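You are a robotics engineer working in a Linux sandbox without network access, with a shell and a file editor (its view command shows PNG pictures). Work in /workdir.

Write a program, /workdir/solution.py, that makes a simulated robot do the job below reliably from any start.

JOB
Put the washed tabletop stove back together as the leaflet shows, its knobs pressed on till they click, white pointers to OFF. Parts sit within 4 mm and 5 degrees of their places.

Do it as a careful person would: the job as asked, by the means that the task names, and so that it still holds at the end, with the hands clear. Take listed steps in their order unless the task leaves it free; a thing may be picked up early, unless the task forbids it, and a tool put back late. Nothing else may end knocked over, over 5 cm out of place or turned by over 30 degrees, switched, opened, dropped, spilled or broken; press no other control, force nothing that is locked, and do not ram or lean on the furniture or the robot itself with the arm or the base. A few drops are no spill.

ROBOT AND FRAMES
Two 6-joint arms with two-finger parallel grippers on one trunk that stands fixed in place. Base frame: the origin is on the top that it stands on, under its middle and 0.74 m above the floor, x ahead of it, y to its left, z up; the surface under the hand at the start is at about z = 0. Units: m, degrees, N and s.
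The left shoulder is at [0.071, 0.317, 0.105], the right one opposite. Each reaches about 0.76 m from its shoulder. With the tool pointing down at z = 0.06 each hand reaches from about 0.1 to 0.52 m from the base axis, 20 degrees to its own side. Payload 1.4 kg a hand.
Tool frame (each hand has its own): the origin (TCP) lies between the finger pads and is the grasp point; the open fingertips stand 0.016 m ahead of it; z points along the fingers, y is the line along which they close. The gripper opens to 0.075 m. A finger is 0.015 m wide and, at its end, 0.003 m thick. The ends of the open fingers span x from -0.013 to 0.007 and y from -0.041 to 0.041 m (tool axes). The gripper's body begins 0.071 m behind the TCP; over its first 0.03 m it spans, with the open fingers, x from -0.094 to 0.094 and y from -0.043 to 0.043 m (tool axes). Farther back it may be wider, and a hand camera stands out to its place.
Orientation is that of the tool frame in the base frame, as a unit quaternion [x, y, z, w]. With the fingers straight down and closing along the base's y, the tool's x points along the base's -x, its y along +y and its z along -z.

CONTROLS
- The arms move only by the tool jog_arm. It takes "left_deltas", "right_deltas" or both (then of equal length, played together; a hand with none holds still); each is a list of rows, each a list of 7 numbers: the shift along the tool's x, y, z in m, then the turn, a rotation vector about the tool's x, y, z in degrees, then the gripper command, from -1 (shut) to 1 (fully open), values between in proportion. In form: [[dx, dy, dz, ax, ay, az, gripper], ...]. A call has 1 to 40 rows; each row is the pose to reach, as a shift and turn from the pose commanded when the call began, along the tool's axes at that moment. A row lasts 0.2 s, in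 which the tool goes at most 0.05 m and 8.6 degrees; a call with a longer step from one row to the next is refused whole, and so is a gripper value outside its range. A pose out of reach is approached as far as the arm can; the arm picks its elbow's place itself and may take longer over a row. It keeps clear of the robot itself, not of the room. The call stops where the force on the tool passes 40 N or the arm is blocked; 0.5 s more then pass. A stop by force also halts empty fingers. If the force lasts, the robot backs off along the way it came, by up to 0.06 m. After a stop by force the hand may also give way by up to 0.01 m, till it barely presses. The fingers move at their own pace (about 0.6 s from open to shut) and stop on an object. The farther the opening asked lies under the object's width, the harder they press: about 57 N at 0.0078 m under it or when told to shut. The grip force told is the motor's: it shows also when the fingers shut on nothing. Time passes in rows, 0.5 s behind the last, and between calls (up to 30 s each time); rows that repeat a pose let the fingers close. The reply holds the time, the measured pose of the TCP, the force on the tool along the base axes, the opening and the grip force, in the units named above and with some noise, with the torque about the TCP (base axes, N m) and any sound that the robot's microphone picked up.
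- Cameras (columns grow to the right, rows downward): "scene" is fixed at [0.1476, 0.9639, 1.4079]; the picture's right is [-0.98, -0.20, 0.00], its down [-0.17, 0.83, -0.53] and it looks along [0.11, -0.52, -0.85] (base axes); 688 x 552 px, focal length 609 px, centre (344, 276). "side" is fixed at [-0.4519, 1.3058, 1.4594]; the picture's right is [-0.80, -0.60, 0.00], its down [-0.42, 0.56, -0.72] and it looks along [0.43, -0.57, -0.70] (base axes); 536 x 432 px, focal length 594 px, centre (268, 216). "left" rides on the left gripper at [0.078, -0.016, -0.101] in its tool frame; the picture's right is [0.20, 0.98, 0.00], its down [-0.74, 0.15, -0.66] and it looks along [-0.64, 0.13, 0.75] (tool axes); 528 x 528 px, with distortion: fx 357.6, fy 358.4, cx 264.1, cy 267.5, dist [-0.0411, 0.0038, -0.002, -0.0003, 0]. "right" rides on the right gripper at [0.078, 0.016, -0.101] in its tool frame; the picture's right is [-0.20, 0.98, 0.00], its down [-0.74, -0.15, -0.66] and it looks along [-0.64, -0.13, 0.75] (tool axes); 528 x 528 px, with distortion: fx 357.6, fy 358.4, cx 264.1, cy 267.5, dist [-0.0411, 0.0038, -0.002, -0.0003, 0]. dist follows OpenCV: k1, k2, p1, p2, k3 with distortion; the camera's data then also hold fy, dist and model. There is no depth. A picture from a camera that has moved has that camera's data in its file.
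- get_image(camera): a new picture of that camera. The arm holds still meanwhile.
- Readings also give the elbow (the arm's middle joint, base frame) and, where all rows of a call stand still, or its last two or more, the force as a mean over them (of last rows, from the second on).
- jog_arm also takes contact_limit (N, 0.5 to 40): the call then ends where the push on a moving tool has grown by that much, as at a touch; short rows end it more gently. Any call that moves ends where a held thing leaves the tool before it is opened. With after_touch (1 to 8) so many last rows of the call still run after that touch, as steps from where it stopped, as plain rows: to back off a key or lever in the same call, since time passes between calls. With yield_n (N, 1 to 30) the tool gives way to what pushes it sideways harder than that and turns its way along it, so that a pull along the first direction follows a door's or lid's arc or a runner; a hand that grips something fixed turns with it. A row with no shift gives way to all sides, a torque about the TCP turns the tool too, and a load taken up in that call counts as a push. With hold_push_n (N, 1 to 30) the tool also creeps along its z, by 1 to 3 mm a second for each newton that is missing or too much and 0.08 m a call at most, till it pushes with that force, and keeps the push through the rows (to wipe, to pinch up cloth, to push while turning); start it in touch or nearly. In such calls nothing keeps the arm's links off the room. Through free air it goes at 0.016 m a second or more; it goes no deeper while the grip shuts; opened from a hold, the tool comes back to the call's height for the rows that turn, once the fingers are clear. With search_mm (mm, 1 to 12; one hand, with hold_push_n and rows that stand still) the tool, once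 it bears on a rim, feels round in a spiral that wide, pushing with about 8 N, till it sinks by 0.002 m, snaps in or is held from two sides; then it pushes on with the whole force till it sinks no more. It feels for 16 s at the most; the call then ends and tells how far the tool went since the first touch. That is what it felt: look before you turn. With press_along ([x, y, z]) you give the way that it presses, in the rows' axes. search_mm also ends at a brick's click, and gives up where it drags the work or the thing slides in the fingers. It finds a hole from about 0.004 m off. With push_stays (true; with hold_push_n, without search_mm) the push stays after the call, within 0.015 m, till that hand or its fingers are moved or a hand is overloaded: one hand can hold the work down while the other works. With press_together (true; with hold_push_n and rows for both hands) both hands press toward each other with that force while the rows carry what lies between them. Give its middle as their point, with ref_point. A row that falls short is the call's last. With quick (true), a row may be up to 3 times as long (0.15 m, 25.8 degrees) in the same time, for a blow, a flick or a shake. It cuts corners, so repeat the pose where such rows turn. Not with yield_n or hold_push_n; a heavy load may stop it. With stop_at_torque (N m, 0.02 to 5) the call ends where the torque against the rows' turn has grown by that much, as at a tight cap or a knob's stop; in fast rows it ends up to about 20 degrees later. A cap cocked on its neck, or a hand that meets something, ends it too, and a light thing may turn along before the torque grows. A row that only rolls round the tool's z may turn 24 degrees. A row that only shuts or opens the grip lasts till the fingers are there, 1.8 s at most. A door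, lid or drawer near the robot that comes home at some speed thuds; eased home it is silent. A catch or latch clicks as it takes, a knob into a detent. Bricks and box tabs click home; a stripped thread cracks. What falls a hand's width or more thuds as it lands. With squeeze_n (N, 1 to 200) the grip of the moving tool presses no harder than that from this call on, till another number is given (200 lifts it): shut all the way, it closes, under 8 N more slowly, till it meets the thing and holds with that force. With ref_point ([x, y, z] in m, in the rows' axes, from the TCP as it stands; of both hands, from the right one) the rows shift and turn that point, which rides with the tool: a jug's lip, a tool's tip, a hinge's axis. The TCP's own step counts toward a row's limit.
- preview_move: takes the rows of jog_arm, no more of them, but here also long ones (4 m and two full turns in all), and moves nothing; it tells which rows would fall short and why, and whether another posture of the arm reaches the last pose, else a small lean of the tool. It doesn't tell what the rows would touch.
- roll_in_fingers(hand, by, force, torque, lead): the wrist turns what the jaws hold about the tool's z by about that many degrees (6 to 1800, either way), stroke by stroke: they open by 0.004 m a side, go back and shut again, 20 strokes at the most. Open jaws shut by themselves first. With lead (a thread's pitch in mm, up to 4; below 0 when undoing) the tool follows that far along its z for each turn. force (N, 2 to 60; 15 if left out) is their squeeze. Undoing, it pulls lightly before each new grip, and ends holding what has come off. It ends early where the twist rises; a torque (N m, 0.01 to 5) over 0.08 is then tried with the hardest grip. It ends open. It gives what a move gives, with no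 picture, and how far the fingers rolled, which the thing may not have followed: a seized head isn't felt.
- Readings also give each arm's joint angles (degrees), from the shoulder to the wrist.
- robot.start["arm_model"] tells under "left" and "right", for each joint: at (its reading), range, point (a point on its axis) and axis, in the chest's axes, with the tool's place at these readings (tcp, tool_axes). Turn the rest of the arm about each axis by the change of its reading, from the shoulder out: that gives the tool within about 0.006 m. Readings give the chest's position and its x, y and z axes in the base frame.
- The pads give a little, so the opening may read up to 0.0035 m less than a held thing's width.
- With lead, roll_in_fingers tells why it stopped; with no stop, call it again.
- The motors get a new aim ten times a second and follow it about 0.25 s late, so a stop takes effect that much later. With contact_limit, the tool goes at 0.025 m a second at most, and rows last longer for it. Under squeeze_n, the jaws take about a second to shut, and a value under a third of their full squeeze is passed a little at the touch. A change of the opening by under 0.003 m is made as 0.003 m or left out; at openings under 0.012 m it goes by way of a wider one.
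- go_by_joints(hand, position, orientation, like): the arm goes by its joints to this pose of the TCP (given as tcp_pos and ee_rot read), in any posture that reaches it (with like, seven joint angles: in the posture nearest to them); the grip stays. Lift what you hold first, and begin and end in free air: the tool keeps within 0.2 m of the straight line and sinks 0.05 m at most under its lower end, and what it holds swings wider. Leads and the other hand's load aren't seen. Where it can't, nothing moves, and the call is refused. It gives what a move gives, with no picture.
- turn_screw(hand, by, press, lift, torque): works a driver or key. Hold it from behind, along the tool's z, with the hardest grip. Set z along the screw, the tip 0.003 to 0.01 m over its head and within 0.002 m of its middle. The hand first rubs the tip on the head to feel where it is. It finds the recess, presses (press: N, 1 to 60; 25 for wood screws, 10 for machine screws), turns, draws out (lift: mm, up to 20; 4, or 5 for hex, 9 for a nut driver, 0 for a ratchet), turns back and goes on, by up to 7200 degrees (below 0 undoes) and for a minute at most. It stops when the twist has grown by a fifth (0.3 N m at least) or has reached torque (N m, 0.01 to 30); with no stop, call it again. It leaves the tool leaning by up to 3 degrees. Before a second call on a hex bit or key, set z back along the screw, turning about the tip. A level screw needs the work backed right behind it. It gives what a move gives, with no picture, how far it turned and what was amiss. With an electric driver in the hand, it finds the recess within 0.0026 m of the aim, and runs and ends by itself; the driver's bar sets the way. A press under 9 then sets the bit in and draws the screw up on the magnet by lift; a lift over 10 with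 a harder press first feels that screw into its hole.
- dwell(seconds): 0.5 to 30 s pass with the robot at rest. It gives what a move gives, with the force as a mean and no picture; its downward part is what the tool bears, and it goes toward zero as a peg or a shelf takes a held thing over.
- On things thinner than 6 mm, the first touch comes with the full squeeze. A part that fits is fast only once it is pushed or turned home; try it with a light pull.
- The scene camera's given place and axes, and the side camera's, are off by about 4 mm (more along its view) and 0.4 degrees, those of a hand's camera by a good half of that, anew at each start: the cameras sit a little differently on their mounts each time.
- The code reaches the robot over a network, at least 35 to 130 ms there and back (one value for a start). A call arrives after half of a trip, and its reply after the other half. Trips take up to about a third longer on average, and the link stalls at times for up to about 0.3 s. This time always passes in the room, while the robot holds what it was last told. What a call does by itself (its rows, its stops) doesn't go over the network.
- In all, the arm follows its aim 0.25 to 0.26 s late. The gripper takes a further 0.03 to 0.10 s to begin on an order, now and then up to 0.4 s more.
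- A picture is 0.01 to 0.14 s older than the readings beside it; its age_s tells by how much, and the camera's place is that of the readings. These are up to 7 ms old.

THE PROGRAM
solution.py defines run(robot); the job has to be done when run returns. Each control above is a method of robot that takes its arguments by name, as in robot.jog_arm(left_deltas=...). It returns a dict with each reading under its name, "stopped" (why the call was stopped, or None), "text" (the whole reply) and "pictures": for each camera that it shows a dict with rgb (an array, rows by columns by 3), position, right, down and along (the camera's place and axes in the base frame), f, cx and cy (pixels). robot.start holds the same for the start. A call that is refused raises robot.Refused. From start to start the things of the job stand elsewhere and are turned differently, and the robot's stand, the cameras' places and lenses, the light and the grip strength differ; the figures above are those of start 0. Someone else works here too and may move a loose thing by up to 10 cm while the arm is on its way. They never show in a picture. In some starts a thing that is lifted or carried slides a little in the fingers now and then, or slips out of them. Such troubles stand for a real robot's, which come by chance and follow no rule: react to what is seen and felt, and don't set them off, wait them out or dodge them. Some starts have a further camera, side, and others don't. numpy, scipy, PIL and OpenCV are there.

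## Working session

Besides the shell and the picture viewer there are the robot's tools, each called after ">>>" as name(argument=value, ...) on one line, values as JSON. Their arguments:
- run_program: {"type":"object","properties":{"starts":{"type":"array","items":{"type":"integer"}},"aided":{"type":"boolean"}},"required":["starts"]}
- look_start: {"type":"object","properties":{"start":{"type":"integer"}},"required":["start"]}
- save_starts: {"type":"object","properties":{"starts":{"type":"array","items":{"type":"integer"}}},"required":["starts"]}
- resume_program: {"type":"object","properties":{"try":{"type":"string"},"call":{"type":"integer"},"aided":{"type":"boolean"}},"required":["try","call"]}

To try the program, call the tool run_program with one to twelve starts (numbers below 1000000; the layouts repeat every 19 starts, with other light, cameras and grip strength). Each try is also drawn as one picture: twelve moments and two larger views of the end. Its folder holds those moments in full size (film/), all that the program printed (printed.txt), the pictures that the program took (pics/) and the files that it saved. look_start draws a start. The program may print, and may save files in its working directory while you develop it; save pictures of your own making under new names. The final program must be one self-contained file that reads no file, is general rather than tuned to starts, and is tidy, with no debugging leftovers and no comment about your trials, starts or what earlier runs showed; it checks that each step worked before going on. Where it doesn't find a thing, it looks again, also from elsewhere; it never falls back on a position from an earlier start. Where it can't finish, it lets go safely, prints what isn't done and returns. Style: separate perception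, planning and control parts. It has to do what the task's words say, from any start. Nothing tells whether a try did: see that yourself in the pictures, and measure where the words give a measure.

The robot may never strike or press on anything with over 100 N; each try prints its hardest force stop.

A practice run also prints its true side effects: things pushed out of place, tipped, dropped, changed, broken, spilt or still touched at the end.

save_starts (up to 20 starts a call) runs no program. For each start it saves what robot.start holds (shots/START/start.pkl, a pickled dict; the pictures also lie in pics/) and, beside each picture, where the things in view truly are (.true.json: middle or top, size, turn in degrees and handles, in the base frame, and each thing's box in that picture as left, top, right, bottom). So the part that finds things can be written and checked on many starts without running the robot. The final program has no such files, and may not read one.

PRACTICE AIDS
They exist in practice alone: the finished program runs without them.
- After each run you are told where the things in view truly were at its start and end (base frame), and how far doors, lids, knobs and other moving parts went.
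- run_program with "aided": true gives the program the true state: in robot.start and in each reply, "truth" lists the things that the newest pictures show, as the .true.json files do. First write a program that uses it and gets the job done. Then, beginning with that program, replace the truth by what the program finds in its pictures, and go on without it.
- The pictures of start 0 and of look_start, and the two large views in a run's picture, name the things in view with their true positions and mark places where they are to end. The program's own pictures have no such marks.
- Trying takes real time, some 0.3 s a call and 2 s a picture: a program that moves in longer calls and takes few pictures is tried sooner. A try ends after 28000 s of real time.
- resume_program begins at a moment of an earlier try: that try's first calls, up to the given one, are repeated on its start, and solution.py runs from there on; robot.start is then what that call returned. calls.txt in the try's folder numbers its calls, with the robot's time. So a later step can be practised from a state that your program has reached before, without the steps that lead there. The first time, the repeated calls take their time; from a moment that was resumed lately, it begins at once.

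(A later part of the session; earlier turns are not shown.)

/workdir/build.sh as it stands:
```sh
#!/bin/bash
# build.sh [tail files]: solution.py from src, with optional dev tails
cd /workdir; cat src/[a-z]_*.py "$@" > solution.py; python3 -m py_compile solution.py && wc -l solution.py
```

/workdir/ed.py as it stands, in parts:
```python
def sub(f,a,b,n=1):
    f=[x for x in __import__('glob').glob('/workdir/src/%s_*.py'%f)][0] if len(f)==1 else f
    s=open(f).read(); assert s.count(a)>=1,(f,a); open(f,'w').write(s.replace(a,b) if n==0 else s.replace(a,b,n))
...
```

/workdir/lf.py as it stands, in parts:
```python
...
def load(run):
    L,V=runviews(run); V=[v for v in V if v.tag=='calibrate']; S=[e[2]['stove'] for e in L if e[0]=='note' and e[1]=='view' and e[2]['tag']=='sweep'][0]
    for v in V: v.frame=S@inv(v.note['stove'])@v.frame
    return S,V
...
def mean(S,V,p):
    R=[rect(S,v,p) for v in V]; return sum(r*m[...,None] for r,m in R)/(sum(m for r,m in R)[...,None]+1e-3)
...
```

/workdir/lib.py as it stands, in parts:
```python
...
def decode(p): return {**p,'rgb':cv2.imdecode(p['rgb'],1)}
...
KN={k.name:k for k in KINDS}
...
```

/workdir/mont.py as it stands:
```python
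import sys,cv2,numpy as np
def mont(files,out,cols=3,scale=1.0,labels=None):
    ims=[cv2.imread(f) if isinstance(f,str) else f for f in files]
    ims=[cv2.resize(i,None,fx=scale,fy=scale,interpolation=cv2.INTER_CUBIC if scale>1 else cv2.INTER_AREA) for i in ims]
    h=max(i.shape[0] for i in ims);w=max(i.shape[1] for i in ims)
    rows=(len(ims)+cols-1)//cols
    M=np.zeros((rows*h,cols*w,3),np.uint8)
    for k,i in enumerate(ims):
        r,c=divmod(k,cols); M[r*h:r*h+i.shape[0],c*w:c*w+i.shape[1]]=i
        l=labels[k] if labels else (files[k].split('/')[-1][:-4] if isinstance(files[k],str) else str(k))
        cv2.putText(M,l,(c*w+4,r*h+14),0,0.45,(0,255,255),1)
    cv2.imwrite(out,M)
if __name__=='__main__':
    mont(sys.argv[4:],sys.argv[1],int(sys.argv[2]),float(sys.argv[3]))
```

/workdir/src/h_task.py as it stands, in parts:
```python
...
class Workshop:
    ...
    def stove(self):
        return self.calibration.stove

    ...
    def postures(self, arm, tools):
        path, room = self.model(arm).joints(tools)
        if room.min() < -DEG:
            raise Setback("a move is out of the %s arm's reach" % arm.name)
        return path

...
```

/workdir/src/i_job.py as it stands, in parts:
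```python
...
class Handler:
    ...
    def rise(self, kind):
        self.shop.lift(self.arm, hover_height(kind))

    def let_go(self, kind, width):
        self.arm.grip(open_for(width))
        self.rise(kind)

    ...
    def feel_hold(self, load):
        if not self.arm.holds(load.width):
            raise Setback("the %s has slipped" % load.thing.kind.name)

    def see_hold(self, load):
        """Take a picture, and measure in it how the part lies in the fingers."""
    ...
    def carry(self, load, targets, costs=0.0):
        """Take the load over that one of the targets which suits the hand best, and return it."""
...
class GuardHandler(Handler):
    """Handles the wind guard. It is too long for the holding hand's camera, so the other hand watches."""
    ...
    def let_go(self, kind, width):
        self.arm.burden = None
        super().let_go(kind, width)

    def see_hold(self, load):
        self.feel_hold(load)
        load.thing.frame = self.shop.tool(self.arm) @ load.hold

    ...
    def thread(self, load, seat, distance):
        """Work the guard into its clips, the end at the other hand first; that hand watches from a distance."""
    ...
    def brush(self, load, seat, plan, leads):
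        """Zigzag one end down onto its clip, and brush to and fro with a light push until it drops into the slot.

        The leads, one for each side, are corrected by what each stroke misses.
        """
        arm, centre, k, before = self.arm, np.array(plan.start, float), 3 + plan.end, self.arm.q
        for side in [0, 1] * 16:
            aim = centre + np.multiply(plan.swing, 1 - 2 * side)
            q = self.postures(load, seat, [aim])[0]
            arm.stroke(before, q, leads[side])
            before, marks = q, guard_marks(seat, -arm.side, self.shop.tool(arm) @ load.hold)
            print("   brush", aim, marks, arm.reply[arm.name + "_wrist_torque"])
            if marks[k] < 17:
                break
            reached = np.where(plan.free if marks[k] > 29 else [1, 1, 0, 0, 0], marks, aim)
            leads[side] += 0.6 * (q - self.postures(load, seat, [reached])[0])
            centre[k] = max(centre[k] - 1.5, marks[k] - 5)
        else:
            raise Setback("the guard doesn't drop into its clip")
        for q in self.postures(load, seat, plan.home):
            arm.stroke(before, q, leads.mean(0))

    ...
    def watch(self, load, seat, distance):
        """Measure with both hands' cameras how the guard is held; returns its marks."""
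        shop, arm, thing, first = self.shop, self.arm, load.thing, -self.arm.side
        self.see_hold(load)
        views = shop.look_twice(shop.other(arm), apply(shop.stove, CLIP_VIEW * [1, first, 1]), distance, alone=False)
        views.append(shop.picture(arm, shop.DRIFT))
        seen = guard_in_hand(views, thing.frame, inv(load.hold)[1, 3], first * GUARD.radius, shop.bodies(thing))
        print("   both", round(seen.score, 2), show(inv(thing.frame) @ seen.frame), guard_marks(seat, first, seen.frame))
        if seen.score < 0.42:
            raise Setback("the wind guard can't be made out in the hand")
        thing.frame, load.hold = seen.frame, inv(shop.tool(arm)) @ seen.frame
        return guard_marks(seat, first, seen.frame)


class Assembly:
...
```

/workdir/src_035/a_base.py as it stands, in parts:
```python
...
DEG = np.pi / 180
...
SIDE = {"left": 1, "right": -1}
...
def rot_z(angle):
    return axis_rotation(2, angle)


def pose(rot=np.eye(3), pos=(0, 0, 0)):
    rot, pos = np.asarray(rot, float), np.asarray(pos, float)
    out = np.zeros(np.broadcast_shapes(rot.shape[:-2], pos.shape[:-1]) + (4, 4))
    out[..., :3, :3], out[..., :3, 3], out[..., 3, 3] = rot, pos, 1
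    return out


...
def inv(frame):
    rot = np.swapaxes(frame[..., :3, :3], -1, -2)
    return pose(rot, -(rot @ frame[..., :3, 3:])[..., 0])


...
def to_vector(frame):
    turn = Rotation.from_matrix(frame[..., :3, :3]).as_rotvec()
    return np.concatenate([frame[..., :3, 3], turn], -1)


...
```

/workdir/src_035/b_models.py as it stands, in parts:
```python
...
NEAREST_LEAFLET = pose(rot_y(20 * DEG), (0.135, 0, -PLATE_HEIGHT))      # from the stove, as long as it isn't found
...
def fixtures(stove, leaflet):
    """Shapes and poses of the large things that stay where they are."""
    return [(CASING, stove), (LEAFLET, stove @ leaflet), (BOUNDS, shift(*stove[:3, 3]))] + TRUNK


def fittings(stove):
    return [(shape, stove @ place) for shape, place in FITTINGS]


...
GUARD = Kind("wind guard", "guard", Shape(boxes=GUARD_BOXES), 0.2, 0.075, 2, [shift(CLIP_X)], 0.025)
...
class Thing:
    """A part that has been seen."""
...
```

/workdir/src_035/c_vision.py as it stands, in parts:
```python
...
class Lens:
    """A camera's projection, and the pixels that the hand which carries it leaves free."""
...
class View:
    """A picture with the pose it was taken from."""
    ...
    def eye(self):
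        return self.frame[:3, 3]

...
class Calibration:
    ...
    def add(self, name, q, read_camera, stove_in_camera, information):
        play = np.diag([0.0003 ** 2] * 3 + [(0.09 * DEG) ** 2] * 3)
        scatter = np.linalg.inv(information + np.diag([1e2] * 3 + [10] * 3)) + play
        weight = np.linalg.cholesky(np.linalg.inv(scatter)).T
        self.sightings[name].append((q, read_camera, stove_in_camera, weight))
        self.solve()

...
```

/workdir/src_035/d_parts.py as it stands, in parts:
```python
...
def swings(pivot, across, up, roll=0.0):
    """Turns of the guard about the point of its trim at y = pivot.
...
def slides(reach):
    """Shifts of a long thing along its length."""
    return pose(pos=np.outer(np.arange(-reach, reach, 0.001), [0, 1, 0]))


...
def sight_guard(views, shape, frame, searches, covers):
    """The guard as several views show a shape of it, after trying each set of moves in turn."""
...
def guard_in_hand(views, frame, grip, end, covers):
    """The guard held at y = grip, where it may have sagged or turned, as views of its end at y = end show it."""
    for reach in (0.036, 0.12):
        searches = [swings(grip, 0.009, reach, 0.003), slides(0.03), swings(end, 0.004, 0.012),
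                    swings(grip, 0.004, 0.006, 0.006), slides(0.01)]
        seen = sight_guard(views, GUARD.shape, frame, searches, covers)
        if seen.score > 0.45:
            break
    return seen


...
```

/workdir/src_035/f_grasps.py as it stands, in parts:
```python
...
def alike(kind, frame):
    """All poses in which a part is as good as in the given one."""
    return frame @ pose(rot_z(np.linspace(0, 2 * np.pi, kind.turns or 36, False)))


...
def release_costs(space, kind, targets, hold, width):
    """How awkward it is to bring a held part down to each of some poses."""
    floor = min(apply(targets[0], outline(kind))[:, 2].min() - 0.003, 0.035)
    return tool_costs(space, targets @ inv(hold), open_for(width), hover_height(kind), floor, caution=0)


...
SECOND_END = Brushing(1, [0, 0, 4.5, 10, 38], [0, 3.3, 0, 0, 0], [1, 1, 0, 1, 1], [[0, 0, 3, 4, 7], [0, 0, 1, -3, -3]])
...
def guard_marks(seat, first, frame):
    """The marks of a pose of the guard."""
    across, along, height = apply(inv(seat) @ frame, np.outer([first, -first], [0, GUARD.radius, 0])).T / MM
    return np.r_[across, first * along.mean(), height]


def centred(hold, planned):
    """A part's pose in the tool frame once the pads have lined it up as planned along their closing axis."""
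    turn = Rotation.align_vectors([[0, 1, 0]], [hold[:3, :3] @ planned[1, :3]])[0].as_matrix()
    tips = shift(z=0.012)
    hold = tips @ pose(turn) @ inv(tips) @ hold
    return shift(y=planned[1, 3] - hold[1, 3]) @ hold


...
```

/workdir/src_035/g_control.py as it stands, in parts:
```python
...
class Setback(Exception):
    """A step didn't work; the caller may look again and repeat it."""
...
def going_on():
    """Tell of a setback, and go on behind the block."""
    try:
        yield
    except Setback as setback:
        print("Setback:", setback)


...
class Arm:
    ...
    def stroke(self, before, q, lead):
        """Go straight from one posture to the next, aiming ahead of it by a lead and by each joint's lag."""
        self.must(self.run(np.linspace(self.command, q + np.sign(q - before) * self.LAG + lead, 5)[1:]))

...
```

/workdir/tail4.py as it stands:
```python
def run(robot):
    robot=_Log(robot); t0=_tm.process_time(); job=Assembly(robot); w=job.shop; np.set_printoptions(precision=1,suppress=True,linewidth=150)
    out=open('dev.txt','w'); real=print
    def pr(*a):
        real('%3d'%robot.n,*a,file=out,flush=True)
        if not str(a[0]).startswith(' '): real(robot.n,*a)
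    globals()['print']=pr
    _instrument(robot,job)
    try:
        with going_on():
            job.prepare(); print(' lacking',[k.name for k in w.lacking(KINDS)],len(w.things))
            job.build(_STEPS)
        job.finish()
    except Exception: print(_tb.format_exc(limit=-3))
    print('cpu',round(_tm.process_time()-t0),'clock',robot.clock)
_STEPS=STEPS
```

```bash
cd /workdir; export OMP_NUM_THREADS=1; cat > t7.py <<'E'
from lib import *
W=pickle.load(open('watches.pkl','rb'))
def setup(w):
    run,n,V,lines=w; views=[]
    for note,p in V:
        p=decode(p); views.append(View(p,Lens(p,note['mount'],note['width']),note['frame']))
    note=V[-1][0]; things=[Thing(KN[k],f,seat=s) for k,f,s in note['things']]
    g=[t for t in things if t.kind is GUARD][0]; stove=note['stove']
    covers=fixtures(stove,NEAREST_LEAFLET)+fittings(stove)+[(t.kind.shape,t.frame) for t in things if t is not g]
    first=-SIDE[note['arm']]
    return views,g.frame,(inv(g.frame)@note['tool'])[1,3],first,covers,stove@GUARD.seats[0],note['tool']
def variant(views,frame,grip,end,covers,r1,r2):
    searches=[swings(grip,0.009,0.036,r1),slides(0.03),swings(end,0.004,0.012),swings(grip,0.004,0.006,r2),slides(0.01)]
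    return sight_guard(views,GUARD.shape,frame,searches,covers)
if __name__=='__main__':
  for w in W:
    l=[x for x in w[3] if 'both' in x]
    if not l: continue
    rot=float(l[0].split(']')[0].split('[')[1].split()[4])
    if abs(rot)<2.6: continue
    views,frame,grip,first,covers,seat,tool=setup(w)
    print(w[0][-3:],w[1],'roll before %.1f'%(to_vector(inv(seat)@frame@(pose(rot_z(np.pi)) if (inv(seat)@frame)[0,0]<0 else np.eye(4)))[4]/DEG),'miss' if any('missed' in x for x in w[3]) else '')
    for r1,r2 in ((0.003,0.006),(0,0)):
        s=variant(views,frame,grip,first*0.2,covers,r1,r2)
        print('    %.2f'%s.score,(to_vector(inv(frame)@s.frame)*([1e3]*3+[1/DEG]*3)).round(1),guard_marks(seat,first,s.frame).round(1))
E
time python3 t7.py
```

```text
384 488 roll before -0.8 
    0.64 [-4.2  0.5 -0.6 -1.   3.  -0.1] [-2.7 -3.5  1.  -2.3  0.7]
    0.68 [-0.4  0.7 -0.3 -0.9 -0.2 -0. ] [ 0.9  0.3  1.1 -1.7  0.6]
400 539 roll before -0.9 
    0.50 [-2.2 -5.8 -5.7 -1.9  3.2 -0.6] [ 1.3 -3.1 -3.8 -8.7 -1.3]
    0.51 [-1.4 -2.3 -5.7 -1.8  2.4 -0.5] [ 1.9 -2.  -0.3 -8.6 -1.3]
412 653 roll before -1.3 
    0.65 [-5.4 -0.1 -0.9  0.5  4.   0.4] [-3.5 -5.  -0.3 -2.9 -0.7]
    0.65 [-1.2 -0.3 -1.2  0.2  0.8  0.1] [ 0.   0.1 -0.1 -2.  -2. ]
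505 531 roll before -0.2 
    0.78 [-3.9 -0.  -3.2 -0.9  3.   0.1] [-3.3 -2.2  1.3 -2.5 -2.5]
    0.78 [-2.5  0.1 -3.  -0.9  1.8  0.1] [-1.8 -0.8  1.4 -2.4 -2.3]
507 711 roll before 0.1 miss
    0.50 [-7.9  2.2 -1.6 -0.   6.2  0.1] [-9.7 -8.   4.1  2.4 -1.6]
    0.66 [-0.9  2.3  0.6  0.3 -0.7  0.3] [-3.6 -0.2  4.1  5.8 -0.7]
507 719 roll before 0.0 
    0.68 [ 6.7 -2.6  1.2 -0.4 -6.4  0.1] [-5.5 -0.5  3.7 68.1 56.6]
    0.54 [-0.9 -3.6 -0.7 -0.7  0.7 -0.1] [-12.4  -8.8   2.7  65.   55.7]
509 614 roll before 0.5 miss
    0.65 [-7.6 -0.8 -2.9 -1.8  5.9 -0.2] [-5.7 -7.2  0.8 -3.5  2.6]
    0.63 [-1.4 -0.4 -3.9 -1.2  2.1  0.7] [-2.1  1.6  1.2 -2.5 -0.5]
509 697 roll before -0.0 
    0.75 [ 1.3 -0.9  2.5 -1.1 -3.  -1.2] [-0.4 -4.8 -0.5 48.5 52.8]
    0.56 [ 0.9 -0.  -0.4 -0.5 -0.1 -0.3] [-4.1 -2.1  0.3 47.7 47.8]
510 483 roll before -0.7 
    0.73 [-4.   0.4 -2.4 -0.7  3.   0.2] [-3.5 -1.8  1.2 -2.8 -2.2]
    0.71 [-2.8 -0.2 -1.7 -0.7  1.8  0.2] [-2.3 -0.6  0.6 -2.4 -1.3]
511 554 roll before -0.7 
    0.56 [-3.5 -0.2 -2.4 -0.7  3.4 -0.1] [-1.8 -3.6 -0.1 -1.9 -3. ]
    0.55 [-1.9 -0.4 -2.3 -0.8  2.  -0.1] [-0.2 -1.9 -0.3 -2.  -2.7]
513 629 roll before 1.0 
    0.59 [-3.3 -1.   3.4  0.6  2.6 -1.3] [-1.8 -8.9 -4.7 11.3 37.6]
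    0.78 [ 3.9 -0.4  0.8  1.7 -0.1  0.3] [-0.4  3.9 -4.3 12.7 30.7]
514 509 roll before -0.8 miss
    0.61 [-7.2  0.3 -4.3 -0.6  6.4  0.1] [-6.2 -5.7  1.1 -3.  -4.2]
    0.60 [-1.1  0.1 -0.9 -0.9  0.1  0.2] [-0.   0.4  0.8 -0.7  0.4]
514 534 roll before 0.0 miss
    0.53 [-6.7 -0.1  1.3  0.6  6.6 -0.5] [ -6.4 -10.7  -6.    7.8  36.1]
    0.54 [ 0.2 -0.3  1.3  0.4  0.7 -0.5] [ 0.2 -3.7 -6.2  7.4 36.5]
514 559 roll before 0.4 miss
    0.59 [ 4.7 -2.7  0.6 -0.9 -3.4 -0.6] [ 4.2  3.1 -8.3 -1.2 39.5]
    0.48 [-2.6 11.4  2.2  0.4  1.2  0.5] [-7.1 -0.5  5.8  3.5 35.7]
514 614 roll before 1.2 miss
    0.57 [ 5.8 -0.5  2.4 -0.7 -6.1 -0.1] [ 8.1  6.7  0.5 -3.2  0.3]
    0.52 [ 2.5 -0.   1.4 -0.3 -3.1  0.2] [ 3.9  4.3  1.  -2.8 -1.9]
514 622 roll before -0.4 
    0.70 [ 6.8 -0.3  2.7 -0.2 -6.2 -0.5] [ 5.5  3.8 -1.5 52.3 52.2]
    0.47 [ 0.3  1.2 -1.4  0.9  0.7 -0.1] [-2.1 -1.5  0.  51.9 44.3]
518 656 roll before -0.4 
    0.59 [-3.5  1.4 -2.8  0.2  2.6  0.3] [-2.8 -1.3  1.9 -1.4 -4.4]
    0.59 [-1.1  0.5 -1.  -0.3  0.2  0.2] [ 0.1  0.7  1.  -1.4 -0.6]
522 488 roll before -0.9 miss
    0.68 [-6.1  0.4 -2.6 -0.6  4.8  0.3] [-5.5 -4.6  0.8 -2.5 -3.1]
    0.70 [-1.7  0.2 -1.9 -0.8  1.   0.3] [-0.8 -0.4  0.6 -2.4 -1.7]
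522 496 roll before -0.2 
    0.64 [ 6.4 -2.5 -1.1 -0.2 -4.1 -0.4] [ 7.7  5.9 -1.7 54.9 48.2]
    0.49 [ 0.2  2.3 -3.   1.8  1.   0.2] [-0.5  1.8  3.1 59.7 39.7]
571 653 roll before 0.3 
    0.37 [-6.6 -0.1 -1.  -1.3  5.2 -0.2] [-4.7 -5.9  1.  -1.4  1.2]
    0.63 [-1.1 -0.2 -1.  -1.4  0.3 -0.1] [ 0.5  0.   0.8 -1.4  1.3]
571 701 roll before -1.0 
    0.51 [-5.4 -0.1 -2.1 -1.2  3.9  0.3] [-4.6 -2.   1.6 -1.2 -1.8]
    0.59 [-1.5 -0.6 -1.  -1.4  0.3  0.2] [-0.3  1.4  1.1 -0.7 -0. ]
583 640 roll before -0.0 
    0.65 [-3.5 -0.4 -3.3 -1.1  2.8  0. ] [-3.9 -2.3  0.4 -1.3 -1.5]
    0.74 [-0.3 -0.3 -2.  -1.2 -0.3  0. ] [-0.6  0.7  0.5 -0.6  0.3]
584 526 roll before -0.6 
    0.72 [-4.2 -0.  -1.9 -0.7  3.6  0.1] [-3.  -3.4  1.4 -2.6 -2.7]
    0.69 [-0.6 -0.1 -0.5 -1.   0.2  0.1] [ 0.7  0.1  1.3 -2.2 -0.3]
587 526 roll before -0.5 miss
    0.55 [-5.9 -1.3 -0.8 -1.   5.2 -0.4] [-3.6 -5.4  0.8 -1.7 -1.1]
    0.52 [-2.3 -1.4 -1.  -0.8  1.9 -0.1] [-1.1 -0.8  0.7 -1.2 -1.7]
587 565 roll before -1.2 
    0.63 [ 6.2 -2.9  1.8  0.2 -6.1  0. ] [ 8.8  9.3 -3.5 59.8 50.6]
    0.56 [-1.3  2.7  1.1  0.2 -1.6  1.7] [-4.7  7.8  2.2 58.7 50.2]
587 584 roll before 0.3 
    0.65 [ 4.3  4.  -1.8  3.4 -3.4 -0.1] [ 2.3  2.6  0.2 13.1 20.7]
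    0.63 [ 4.8  3.7 -2.4  3.4 -2.6  0.1] [ 2.2  3.8 -0.2 12.6 20.1]
587 593 roll before -1.8 
    0.62 [-4.9 -8.3 -1.3 -1.4  4.7  0.8] [ 3.   2.9 -3.4 49.5 47.5]
    0.62 [-4.8 -8.  -1.4 -1.4  4.6  0.9] [ 2.7  3.4 -3.1 49.6 47.3]
real	0m18.498s
user	0m17.457s
sys	0m0.996s
```

```bash
cd /workdir; export OMP_NUM_THREADS=1; cat > t8.py <<'E'
from t7 import *
R=[]; bad=set()
for w in W:
    l=[x for x in w[3] if 'both' in x]
    if not l or w[0] in bad: continue
    rot=float(l[0].split(']')[0].split('[')[1].split()[4])
    if abs(rot)>2.6: bad.add(w[0])
    views,frame,grip,first,covers,seat,tool=setup(w); row=[]
    for r1,r2 in ((0.003,0.006),(0,0),(0,0.0015)):
        s=variant(views,frame,grip,first*0.2,covers,r1,r2)
        row.append(np.r_[s.score,to_vector(inv(frame)@s.frame)[4]/DEG,guard_marks(seat,first,s.frame)])
    R.append((w[0][-3:],w[1],guard_marks(seat,first,frame),np.array(row),any('missed' in x for x in w[3])))
pickle.dump(R,open('t8.pkl','wb'))
for name,sel in (('high',lambda m:m[3]>30),('first',lambda m:m[3]<30 and m[4]>20),('final',lambda m:m[3]<30 and m[4]<20)):
    A=np.array([r[3] for r in R if sel(r[2])]); print(name,len(A)); print(A.mean(0).round(2)); print(A.std(0).round(2)); print(A[:,:,0].min(0))
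for r in R:
    if abs(r[3][0,2:]-r[3][1,2:]).max()>2.5: print(r[0],r[1],r[2].round(1),'miss'*r[4]); print(r[3].round(2))
E
time python3 t8.py
```

```text
high 60
[[ 0.67 -0.    0.97 -1.87 -3.22 48.97 50.97]
 [ 0.67  0.13  1.03 -2.01 -3.24 48.8  51.13]
 [ 0.67  0.13  1.04 -1.97 -3.26 48.78 51.12]]
[[0.05 0.65 3.18 2.95 4.3  5.68 4.94]
 [0.06 0.51 3.26 2.82 4.32 5.61 4.97]
 [0.06 0.51 3.25 2.81 4.32 5.62 4.93]]
[0.52 0.49 0.49]
first 60
[[ 0.7  -0.14 -0.04 -0.3  -4.87  9.31 34.82]
 [ 0.7  -0.14  0.01 -0.07 -5.34  9.28 34.64]
 [ 0.7  -0.14  0.02 -0.05 -5.34  9.28 34.6 ]]
[[0.06 0.63 1.83 2.   1.96 5.32 5.19]
 [0.06 0.52 1.77 1.72 4.73 5.39 4.92]
 [0.06 0.52 1.82 1.71 4.73 5.41 4.83]]
[0.56 0.58 0.59]
final 55
[[ 0.63  1.31 -1.28 -0.21  0.49 -1.42  3.11]
 [ 0.65  0.3  -0.28  0.78  0.25 -1.15  3.68]
 [ 0.64  0.62 -0.58  0.4   0.42 -1.26  3.61]]
[[0.08 1.98 2.31 3.81 3.73 2.07 9.15]
 [0.07 0.83 1.24 2.25 5.33 2.19 9.11]
 [0.07 1.08 1.51 2.07 3.71 2.24 9.13]]
[0.37 0.5  0.5 ]
384 488 [ 1.2  0.8  0.4  1.8 -2.2] 
[[ 0.64  2.95 -2.68 -3.53  0.97 -2.32  0.65]
 [ 0.68 -0.22  0.89  0.32  1.12 -1.66  0.63]
 [ 0.64  0.59  0.09 -0.75  1.11 -1.97  0.72]]
392 531 [ 1.2  0.7  0.5  1.9 -2.8] 
[[ 0.68  0.86 -2.14 -0.03  1.94 -0.9  -2.72]
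 [ 0.71 -0.42 -0.09  0.54  0.82 -1.86  0.47]
 [ 0.68  0.86 -2.14 -0.03  1.94 -0.9  -2.72]]
397 529 [ 6.8  1.  -2.  51.8 48. ] 
[[ 0.53 -1.24  6.26  6.   -7.28 54.24 48.58]
 [ 0.64  1.1   6.42  0.79 -8.41 54.83 50.48]
 [ 0.64  1.1   6.42  0.79 -8.41 54.83 50.48]]
400 539 [ 1.5  1.   2.   3.6 -2. ] 
[[ 0.5   3.23  1.3  -3.1  -3.79 -8.75 -1.28]
 [ 0.51  2.43  1.91 -1.99 -0.25 -8.56 -1.3 ]
 [ 0.5   2.83  1.69 -2.63 -3.82 -8.75 -1.08]]
404 670 [-0.1 -2.3 -1.1 49.4 47. ] 
[[ 0.58 -1.38  1.92  0.55  0.11 49.02 46.05]
 [ 0.49  0.68 -1.22  1.21  0.54 49.   45.95]
 [ 0.49  0.68 -1.22  1.21  0.54 49.   45.95]]
412 653 [ 0.6  1.8 -0.4 -0.2 -1.4] 
[[ 0.65  4.03 -3.46 -4.96 -0.3  -2.85 -0.71]
 [ 0.65  0.79  0.01  0.14 -0.13 -2.01 -1.96]
 [ 0.65  1.1  -0.32 -0.29 -0.13 -2.07 -1.89]]
507 711 [-1.4 -0.4  1.9  4.  -0.1] miss
[[ 0.5   6.18 -9.73 -8.04  4.06  2.38 -1.58]
 [ 0.66 -0.69 -3.61 -0.16  4.15  5.77 -0.66]
 [ 0.66 -0.69 -3.61 -0.16  4.15  5.77 -0.66]]
508 456 [ 0.3  0.2 -3.9  3.3 33. ] 
[[ 0.56  0.28 -0.23  0.54 -3.6   2.55 25.08]
 [ 0.62  0.05 -0.05 -1.03 -4.26  2.46 32.09]
 [ 0.62  0.05 -0.05 -1.03 -4.26  2.46 32.09]]
509 518 [ 0.9 -3.5 -3.6 47.7 50. ] 
[[ 0.7   0.78  0.12 -5.73 -4.17 49.04 53.13]
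 [ 0.71  0.5   0.06 -6.3  -4.16 49.   56.18]
 [ 0.71  0.5   0.06 -6.3  -4.16 49.   56.18]]
509 591 [-3.  -1.9 -6.   3.8 35.3] 
[[ 0.71 -0.18  0.37 -1.46 -5.57 11.31 31.39]
 [ 0.76 -0.28  0.18 -1.   -5.41 12.16 28.6 ]
 [ 0.76 -0.28  0.18 -1.   -5.41 12.16 28.6 ]]
509 614 [ 1.7  0.6  1.5  5.4 -0.7] miss
[[ 0.65  5.94 -5.68 -7.22  0.81 -3.53  2.64]
 [ 0.63  2.15 -2.1   1.59  1.21 -2.53 -0.51]
 [ 0.63  2.8  -2.82  0.51  1.1  -2.62 -0.32]]
513 629 [-3.4 -0.9 -4.   6.  35.9] 
[[ 0.59  2.65 -1.79 -8.92 -4.75 11.25 37.58]
 [ 0.78 -0.05 -0.44  3.92 -4.31 12.71 30.75]
 [ 0.78 -0.09 -0.52  3.94 -4.39 12.86 30.8 ]]
513 650 [ 1.9  2.4  1.8 11.7  1.5] miss
[[ 0.65 -2.37  1.13 13.76  1.32 -1.77  1.76]
 [ 0.62 -1.75  1.27 10.16  1.14 -2.84  5.24]
 [ 0.62  3.47 -4.15  3.27  0.06 -4.38  6.1 ]]
514 509 [ 1.6  0.9  0.7  3.3 -1.8] miss
[[ 0.61  6.4  -6.18 -5.69  1.11 -3.01 -4.24]
 [ 0.6   0.09 -0.01  0.4   0.82 -0.74  0.37]
 [ 0.6   0.09 -0.01  0.4   0.82 -0.74  0.37]]
518 601 [ 2.5  0.2  0.5  3.3 -0.2] miss
[[  0.52  -0.12  -3.91   8.07   5.67   6.94 -10.74]
 [  0.59  -0.46  -2.58   2.73   3.3    5.99  -3.27]
 [  0.59  -0.46  -2.58   2.73   3.3    5.99  -3.27]]
518 656 [ 1.8  1.   0.5  0.6 -0.6] 
[[ 0.59  2.63 -2.83 -1.31  1.89 -1.37 -4.36]
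 [ 0.59  0.19  0.1   0.66  0.97 -1.42 -0.63]
 [ 0.59  0.19  0.1   0.66  0.97 -1.42 -0.63]]
522 488 [ 1.7  0.3  0.4  2.3 -2.7] miss
[[ 0.68  4.76 -5.5  -4.58  0.84 -2.48 -3.14]
 [ 0.7   0.96 -0.84 -0.4   0.61 -2.41 -1.68]
 [ 0.7   0.96 -0.84 -0.4   0.61 -2.41 -1.68]]
571 599 [ 2.9  2.6 -5.2  5.9 37.6] miss
[[ 0.64 -0.3   8.19 -0.9  -6.45  9.23 35.62]
 [ 0.66  0.26  6.8   1.84 -6.01 10.26 32.69]
 [ 0.66  0.26  6.8   1.84 -6.01 10.26 32.69]]
571 653 [ 1.4  1.4  1.   4.4 -2.5] 
[[ 0.37  5.18 -4.68 -5.89  0.98 -1.37  1.21]
 [ 0.63  0.31  0.51  0.01  0.82 -1.37  1.29]
 [ 0.63  0.31  0.51  0.01  0.82 -1.37  1.29]]
580 584 [ 3.7  4.9  5.7 26.2  7.4] miss
[[ 0.69  0.4  -0.74  6.38  0.68  0.67 20.56]
 [ 0.77 -0.59  1.2   3.12  0.17 -0.35 26.74]
 [ 0.77 -0.59  1.2   3.12  0.17 -0.35 26.74]]
580 619 [ 0.6 -2.  -5.9 10.6 41.4] miss
[[ 0.73 -1.6   6.14 -1.5  -8.28  5.39 48.83]
 [ 0.71 -1.58  7.39 -1.43 -9.21  4.58 46.31]
 [ 0.72 -1.51  8.06 -0.27 -9.26  3.88 44.55]]
580 668 [ 2.5 -0.7  1.3  6.7 -2.1] 
[[ 0.72  0.84 -0.34 -1.31  1.2  -0.75  1.66]
 [ 0.71  0.23 -2.74 -0.1   4.08  3.03 -0.19]
 [ 0.71  0.23 -2.74 -0.1   4.08  3.03 -0.19]]
581 525 [ 1.4 -2.3 -2.3 51.7 49. ] 
[[ 0.58 -2.1   0.49 -2.51  9.22 55.55 53.88]
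 [ 0.52 -0.81  4.13 -4.9   8.51 50.58 54.6 ]
 [ 0.52 -0.81  4.13 -4.9   8.51 50.58 54.6 ]]
581 548 [-1.8 -2.6 -7.3 10.7 41.7] 
[[  0.58   0.22  -2.28  -0.29 -10.44  13.78  37.66]
 [  0.62   0.75  -0.91  -0.69 -38.8   12.55  39.22]
 [  0.62   0.75  -0.91  -0.69 -38.8   12.55  39.22]]
581 573 [ 2.1  1.   7.2 27.6 12. ] miss
[[  0.7    1.17   4.22  -1.14 -25.12  -2.67  26.98]
 [  0.69   0.94   3.17  -0.76 -38.06   0.17  27.51]
 [  0.7    1.17   4.22  -1.14 -25.12  -2.67  26.98]]
583 640 [-0.2  0.9  0.8  5.7 -1.9] 
[[ 0.65  2.8  -3.88 -2.31  0.42 -1.35 -1.51]
 [ 0.74 -0.27 -0.64  0.72  0.46 -0.55  0.27]
 [ 0.62  2.64 -3.76 -2.4   0.32 -1.29 -0.73]]
584 526 [ 1.7  0.3  1.3  1.8 -3.2] 
[[ 0.72  3.57 -3.01 -3.4   1.35 -2.55 -2.75]
 [ 0.69  0.18  0.74  0.06  1.28 -2.16 -0.33]
 [ 0.69  0.18  0.74  0.06  1.28 -2.16 -0.33]]
587 526 [ 1.   1.8  2.1  2.7 -3.6] miss
[[ 0.55  5.24 -3.65 -5.38  0.83 -1.65 -1.09]
 [ 0.52  1.89 -1.07 -0.79  0.74 -1.24 -1.69]
 [ 0.54  3.87 -2.58 -3.47  0.73 -1.45 -1.49]]
real	2m37.247s
user	2m29.930s
sys	0m6.704s
```

```bash
cd /workdir; export OMP_NUM_THREADS=1; cat ed.py; cat > e1.py <<'E'
from ed import *
sub('d','''        searches = [swings(grip, 0.009, reach, 0.003), slides(0.03), swings(end, 0.004, 0.012),
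                    swings(grip, 0.004, 0.006, 0.006), slides(0.01)]
''','''        searches = [swings(grip, 0.009, reach), slides(0.03), swings(end, 0.004, 0.012),
                    swings(grip, 0.004, 0.006), slides(0.01)]
''')
sub('i','''            with going_on():
                load.hold = load.hold @ inv(self.carry(load, alike(GUARD, seat))) @ seat
                self.thread(load, seat, 0.21 + 0.03 * (attempt % 3))
                self.let_go(GUARD, load.width)
                return seat
            self.feel_hold(load)
            self.rise(GUARD)
        raise Setback("the wind guard doesn't go home")
''','''            with going_on():
                if not self.is_cramped(load, seat):
                    load.hold = load.hold @ inv(self.carry(load, alike(GUARD, seat))) @ seat
                self.thread(load, seat, 0.21 + 0.03 * (attempt % 3))
                break
            self.feel_hold(load)
            if self.is_cramped(load, seat) and would_stand(self.marks(load, seat)):
                break       # it is left standing, to be gripped anew
            self.rise(GUARD)
        else:
            raise Setback("the wind guard doesn't go home")
        self.let_go(GUARD, load.width)
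        return seat

    def marks(self, load, seat):
        """The guard's marks as the arm's readings have them."""
        return guard_marks(seat, -self.arm.side, self.shop.tool(self.arm) @ load.hold)

    def is_cramped(self, load, seat):
        """Whether the guard is over its clips, but has turned so in the fingers that the arm can't level it."""
        space = self.shop.space(self.arm, load.thing, alone=True)
        return (abs(self.marks(load, seat)[:3]).max() < 30
                and np.isinf(release_costs(space, GUARD, seat[None], load.hold, load.width)[0]))
''')
sub('i','''            before, marks = q, guard_marks(seat, -arm.side, self.shop.tool(arm) @ load.hold)
''','''            before, marks = q, self.marks(load, seat)
''')
sub('i','''        shop, arm, thing, first = self.shop, self.arm, load.thing, -self.arm.side
        self.see_hold(load)''','''        shop, arm, thing, first = self.shop, self.arm, load.thing, -self.arm.side
        self.see_hold(load)''')
sub('i','''        return guard_marks(seat, first, seen.frame)

''','''        return self.marks(load, seat)

''')
sub('f','''def centred(hold, planned):''','''def would_stand(marks):
    """Whether a guard that is let go at these marks stays up: one end is in its clip, and the other is low."""
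    return ((abs(marks[:2]) < 3.5) & (marks[3:] < 12)).any() and marks[3:].max() < 32 and abs(marks[2]) < 10


def centred(hold, planned):''')
E
python3 e1.py; cat > regrip.py <<'E'
_STEPS=[[GUARD]]
_brush0=GuardHandler.brush; _cr0=GuardHandler.is_cramped; _st={'n':0,'cr':0}
def _brush(s,load,seat,plan,leads):
    if plan is SECOND_END and _st['n']==0:
        _st['n']=1; mode=int(abs(s.shop.stove[1,3])*1e5)%3
        print('   FORCED mode',mode)
        if mode<2:
            for m in ([0,3*mode,3,6,34],[0,3.5*mode+2.5,2,3,25]): s.arm.stroke(s.arm.q,s.postures(load,seat,[m])[0],leads.mean(0))
            s.watch(load,seat,0.21); _st['cr']=1
        else:
            s.arm.stroke(s.arm.q,s.postures(load,seat,[[0,0,0,8,44]])[0],leads.mean(0)); _st['cr']=2
        raise Setback('forced')
    return _brush0(s,load,seat,plan,leads)
def _cr(s,load,seat):
    r=_cr0(s,load,seat); print('   cramped',r,s.marks(load,seat))
    if _st['cr']: _st['cr']-=1; return True
    return r
GuardHandler.brush=_brush; GuardHandler.is_cramped=_cr
E
cat tail4.py; ./build.sh dev.py regrip.py tail4.py
```

```text
def sub(f,a,b,n=1):
    f=[x for x in __import__('glob').glob('/workdir/src/%s_*.py'%f)][0] if len(f)==1 else f
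    s=open(f).read(); assert s.count(a)>=1,(f,a); open(f,'w').write(s.replace(a,b) if n==0 else s.replace(a,b,n))
def cut(f,a,b,new):
    f=[x for x in __import__('glob').glob('/workdir/src/%s_*.py'%f)][0] if len(f)==1 else f
    s=open(f).read(); i=s.index(a); j=s.index(b,i+1) if b else len(s); open(f,'w').write(s[:i]+new+s[j:])
def run(robot):
    robot=_Log(robot); t0=_tm.process_time(); job=Assembly(robot); w=job.shop; np.set_printoptions(precision=1,suppress=True,linewidth=150)
    out=open('dev.txt','w'); real=print
    def pr(*a):
        real('%3d'%robot.n,*a,file=out,flush=True)
        if not str(a[0]).startswith(' '): real(robot.n,*a)
    globals()['print']=pr
    _instrument(robot,job)
    try:
        with going_on():
            job.prepare(); print(' lacking',[k.name for k in w.lacking(KINDS)],len(w.things))
            job.build(_STEPS)
        job.finish()
    except Exception: print(_tb.format_exc(limit=-3))
    print('cpu',round(_tm.process_time()-t0),'clock',robot.clock)
_STEPS=STEPS
3039 solution.py
```

```bash
cd /workdir; ./build.sh dev.py tail4.py regrip.py
```

```text
3039 solution.py
```

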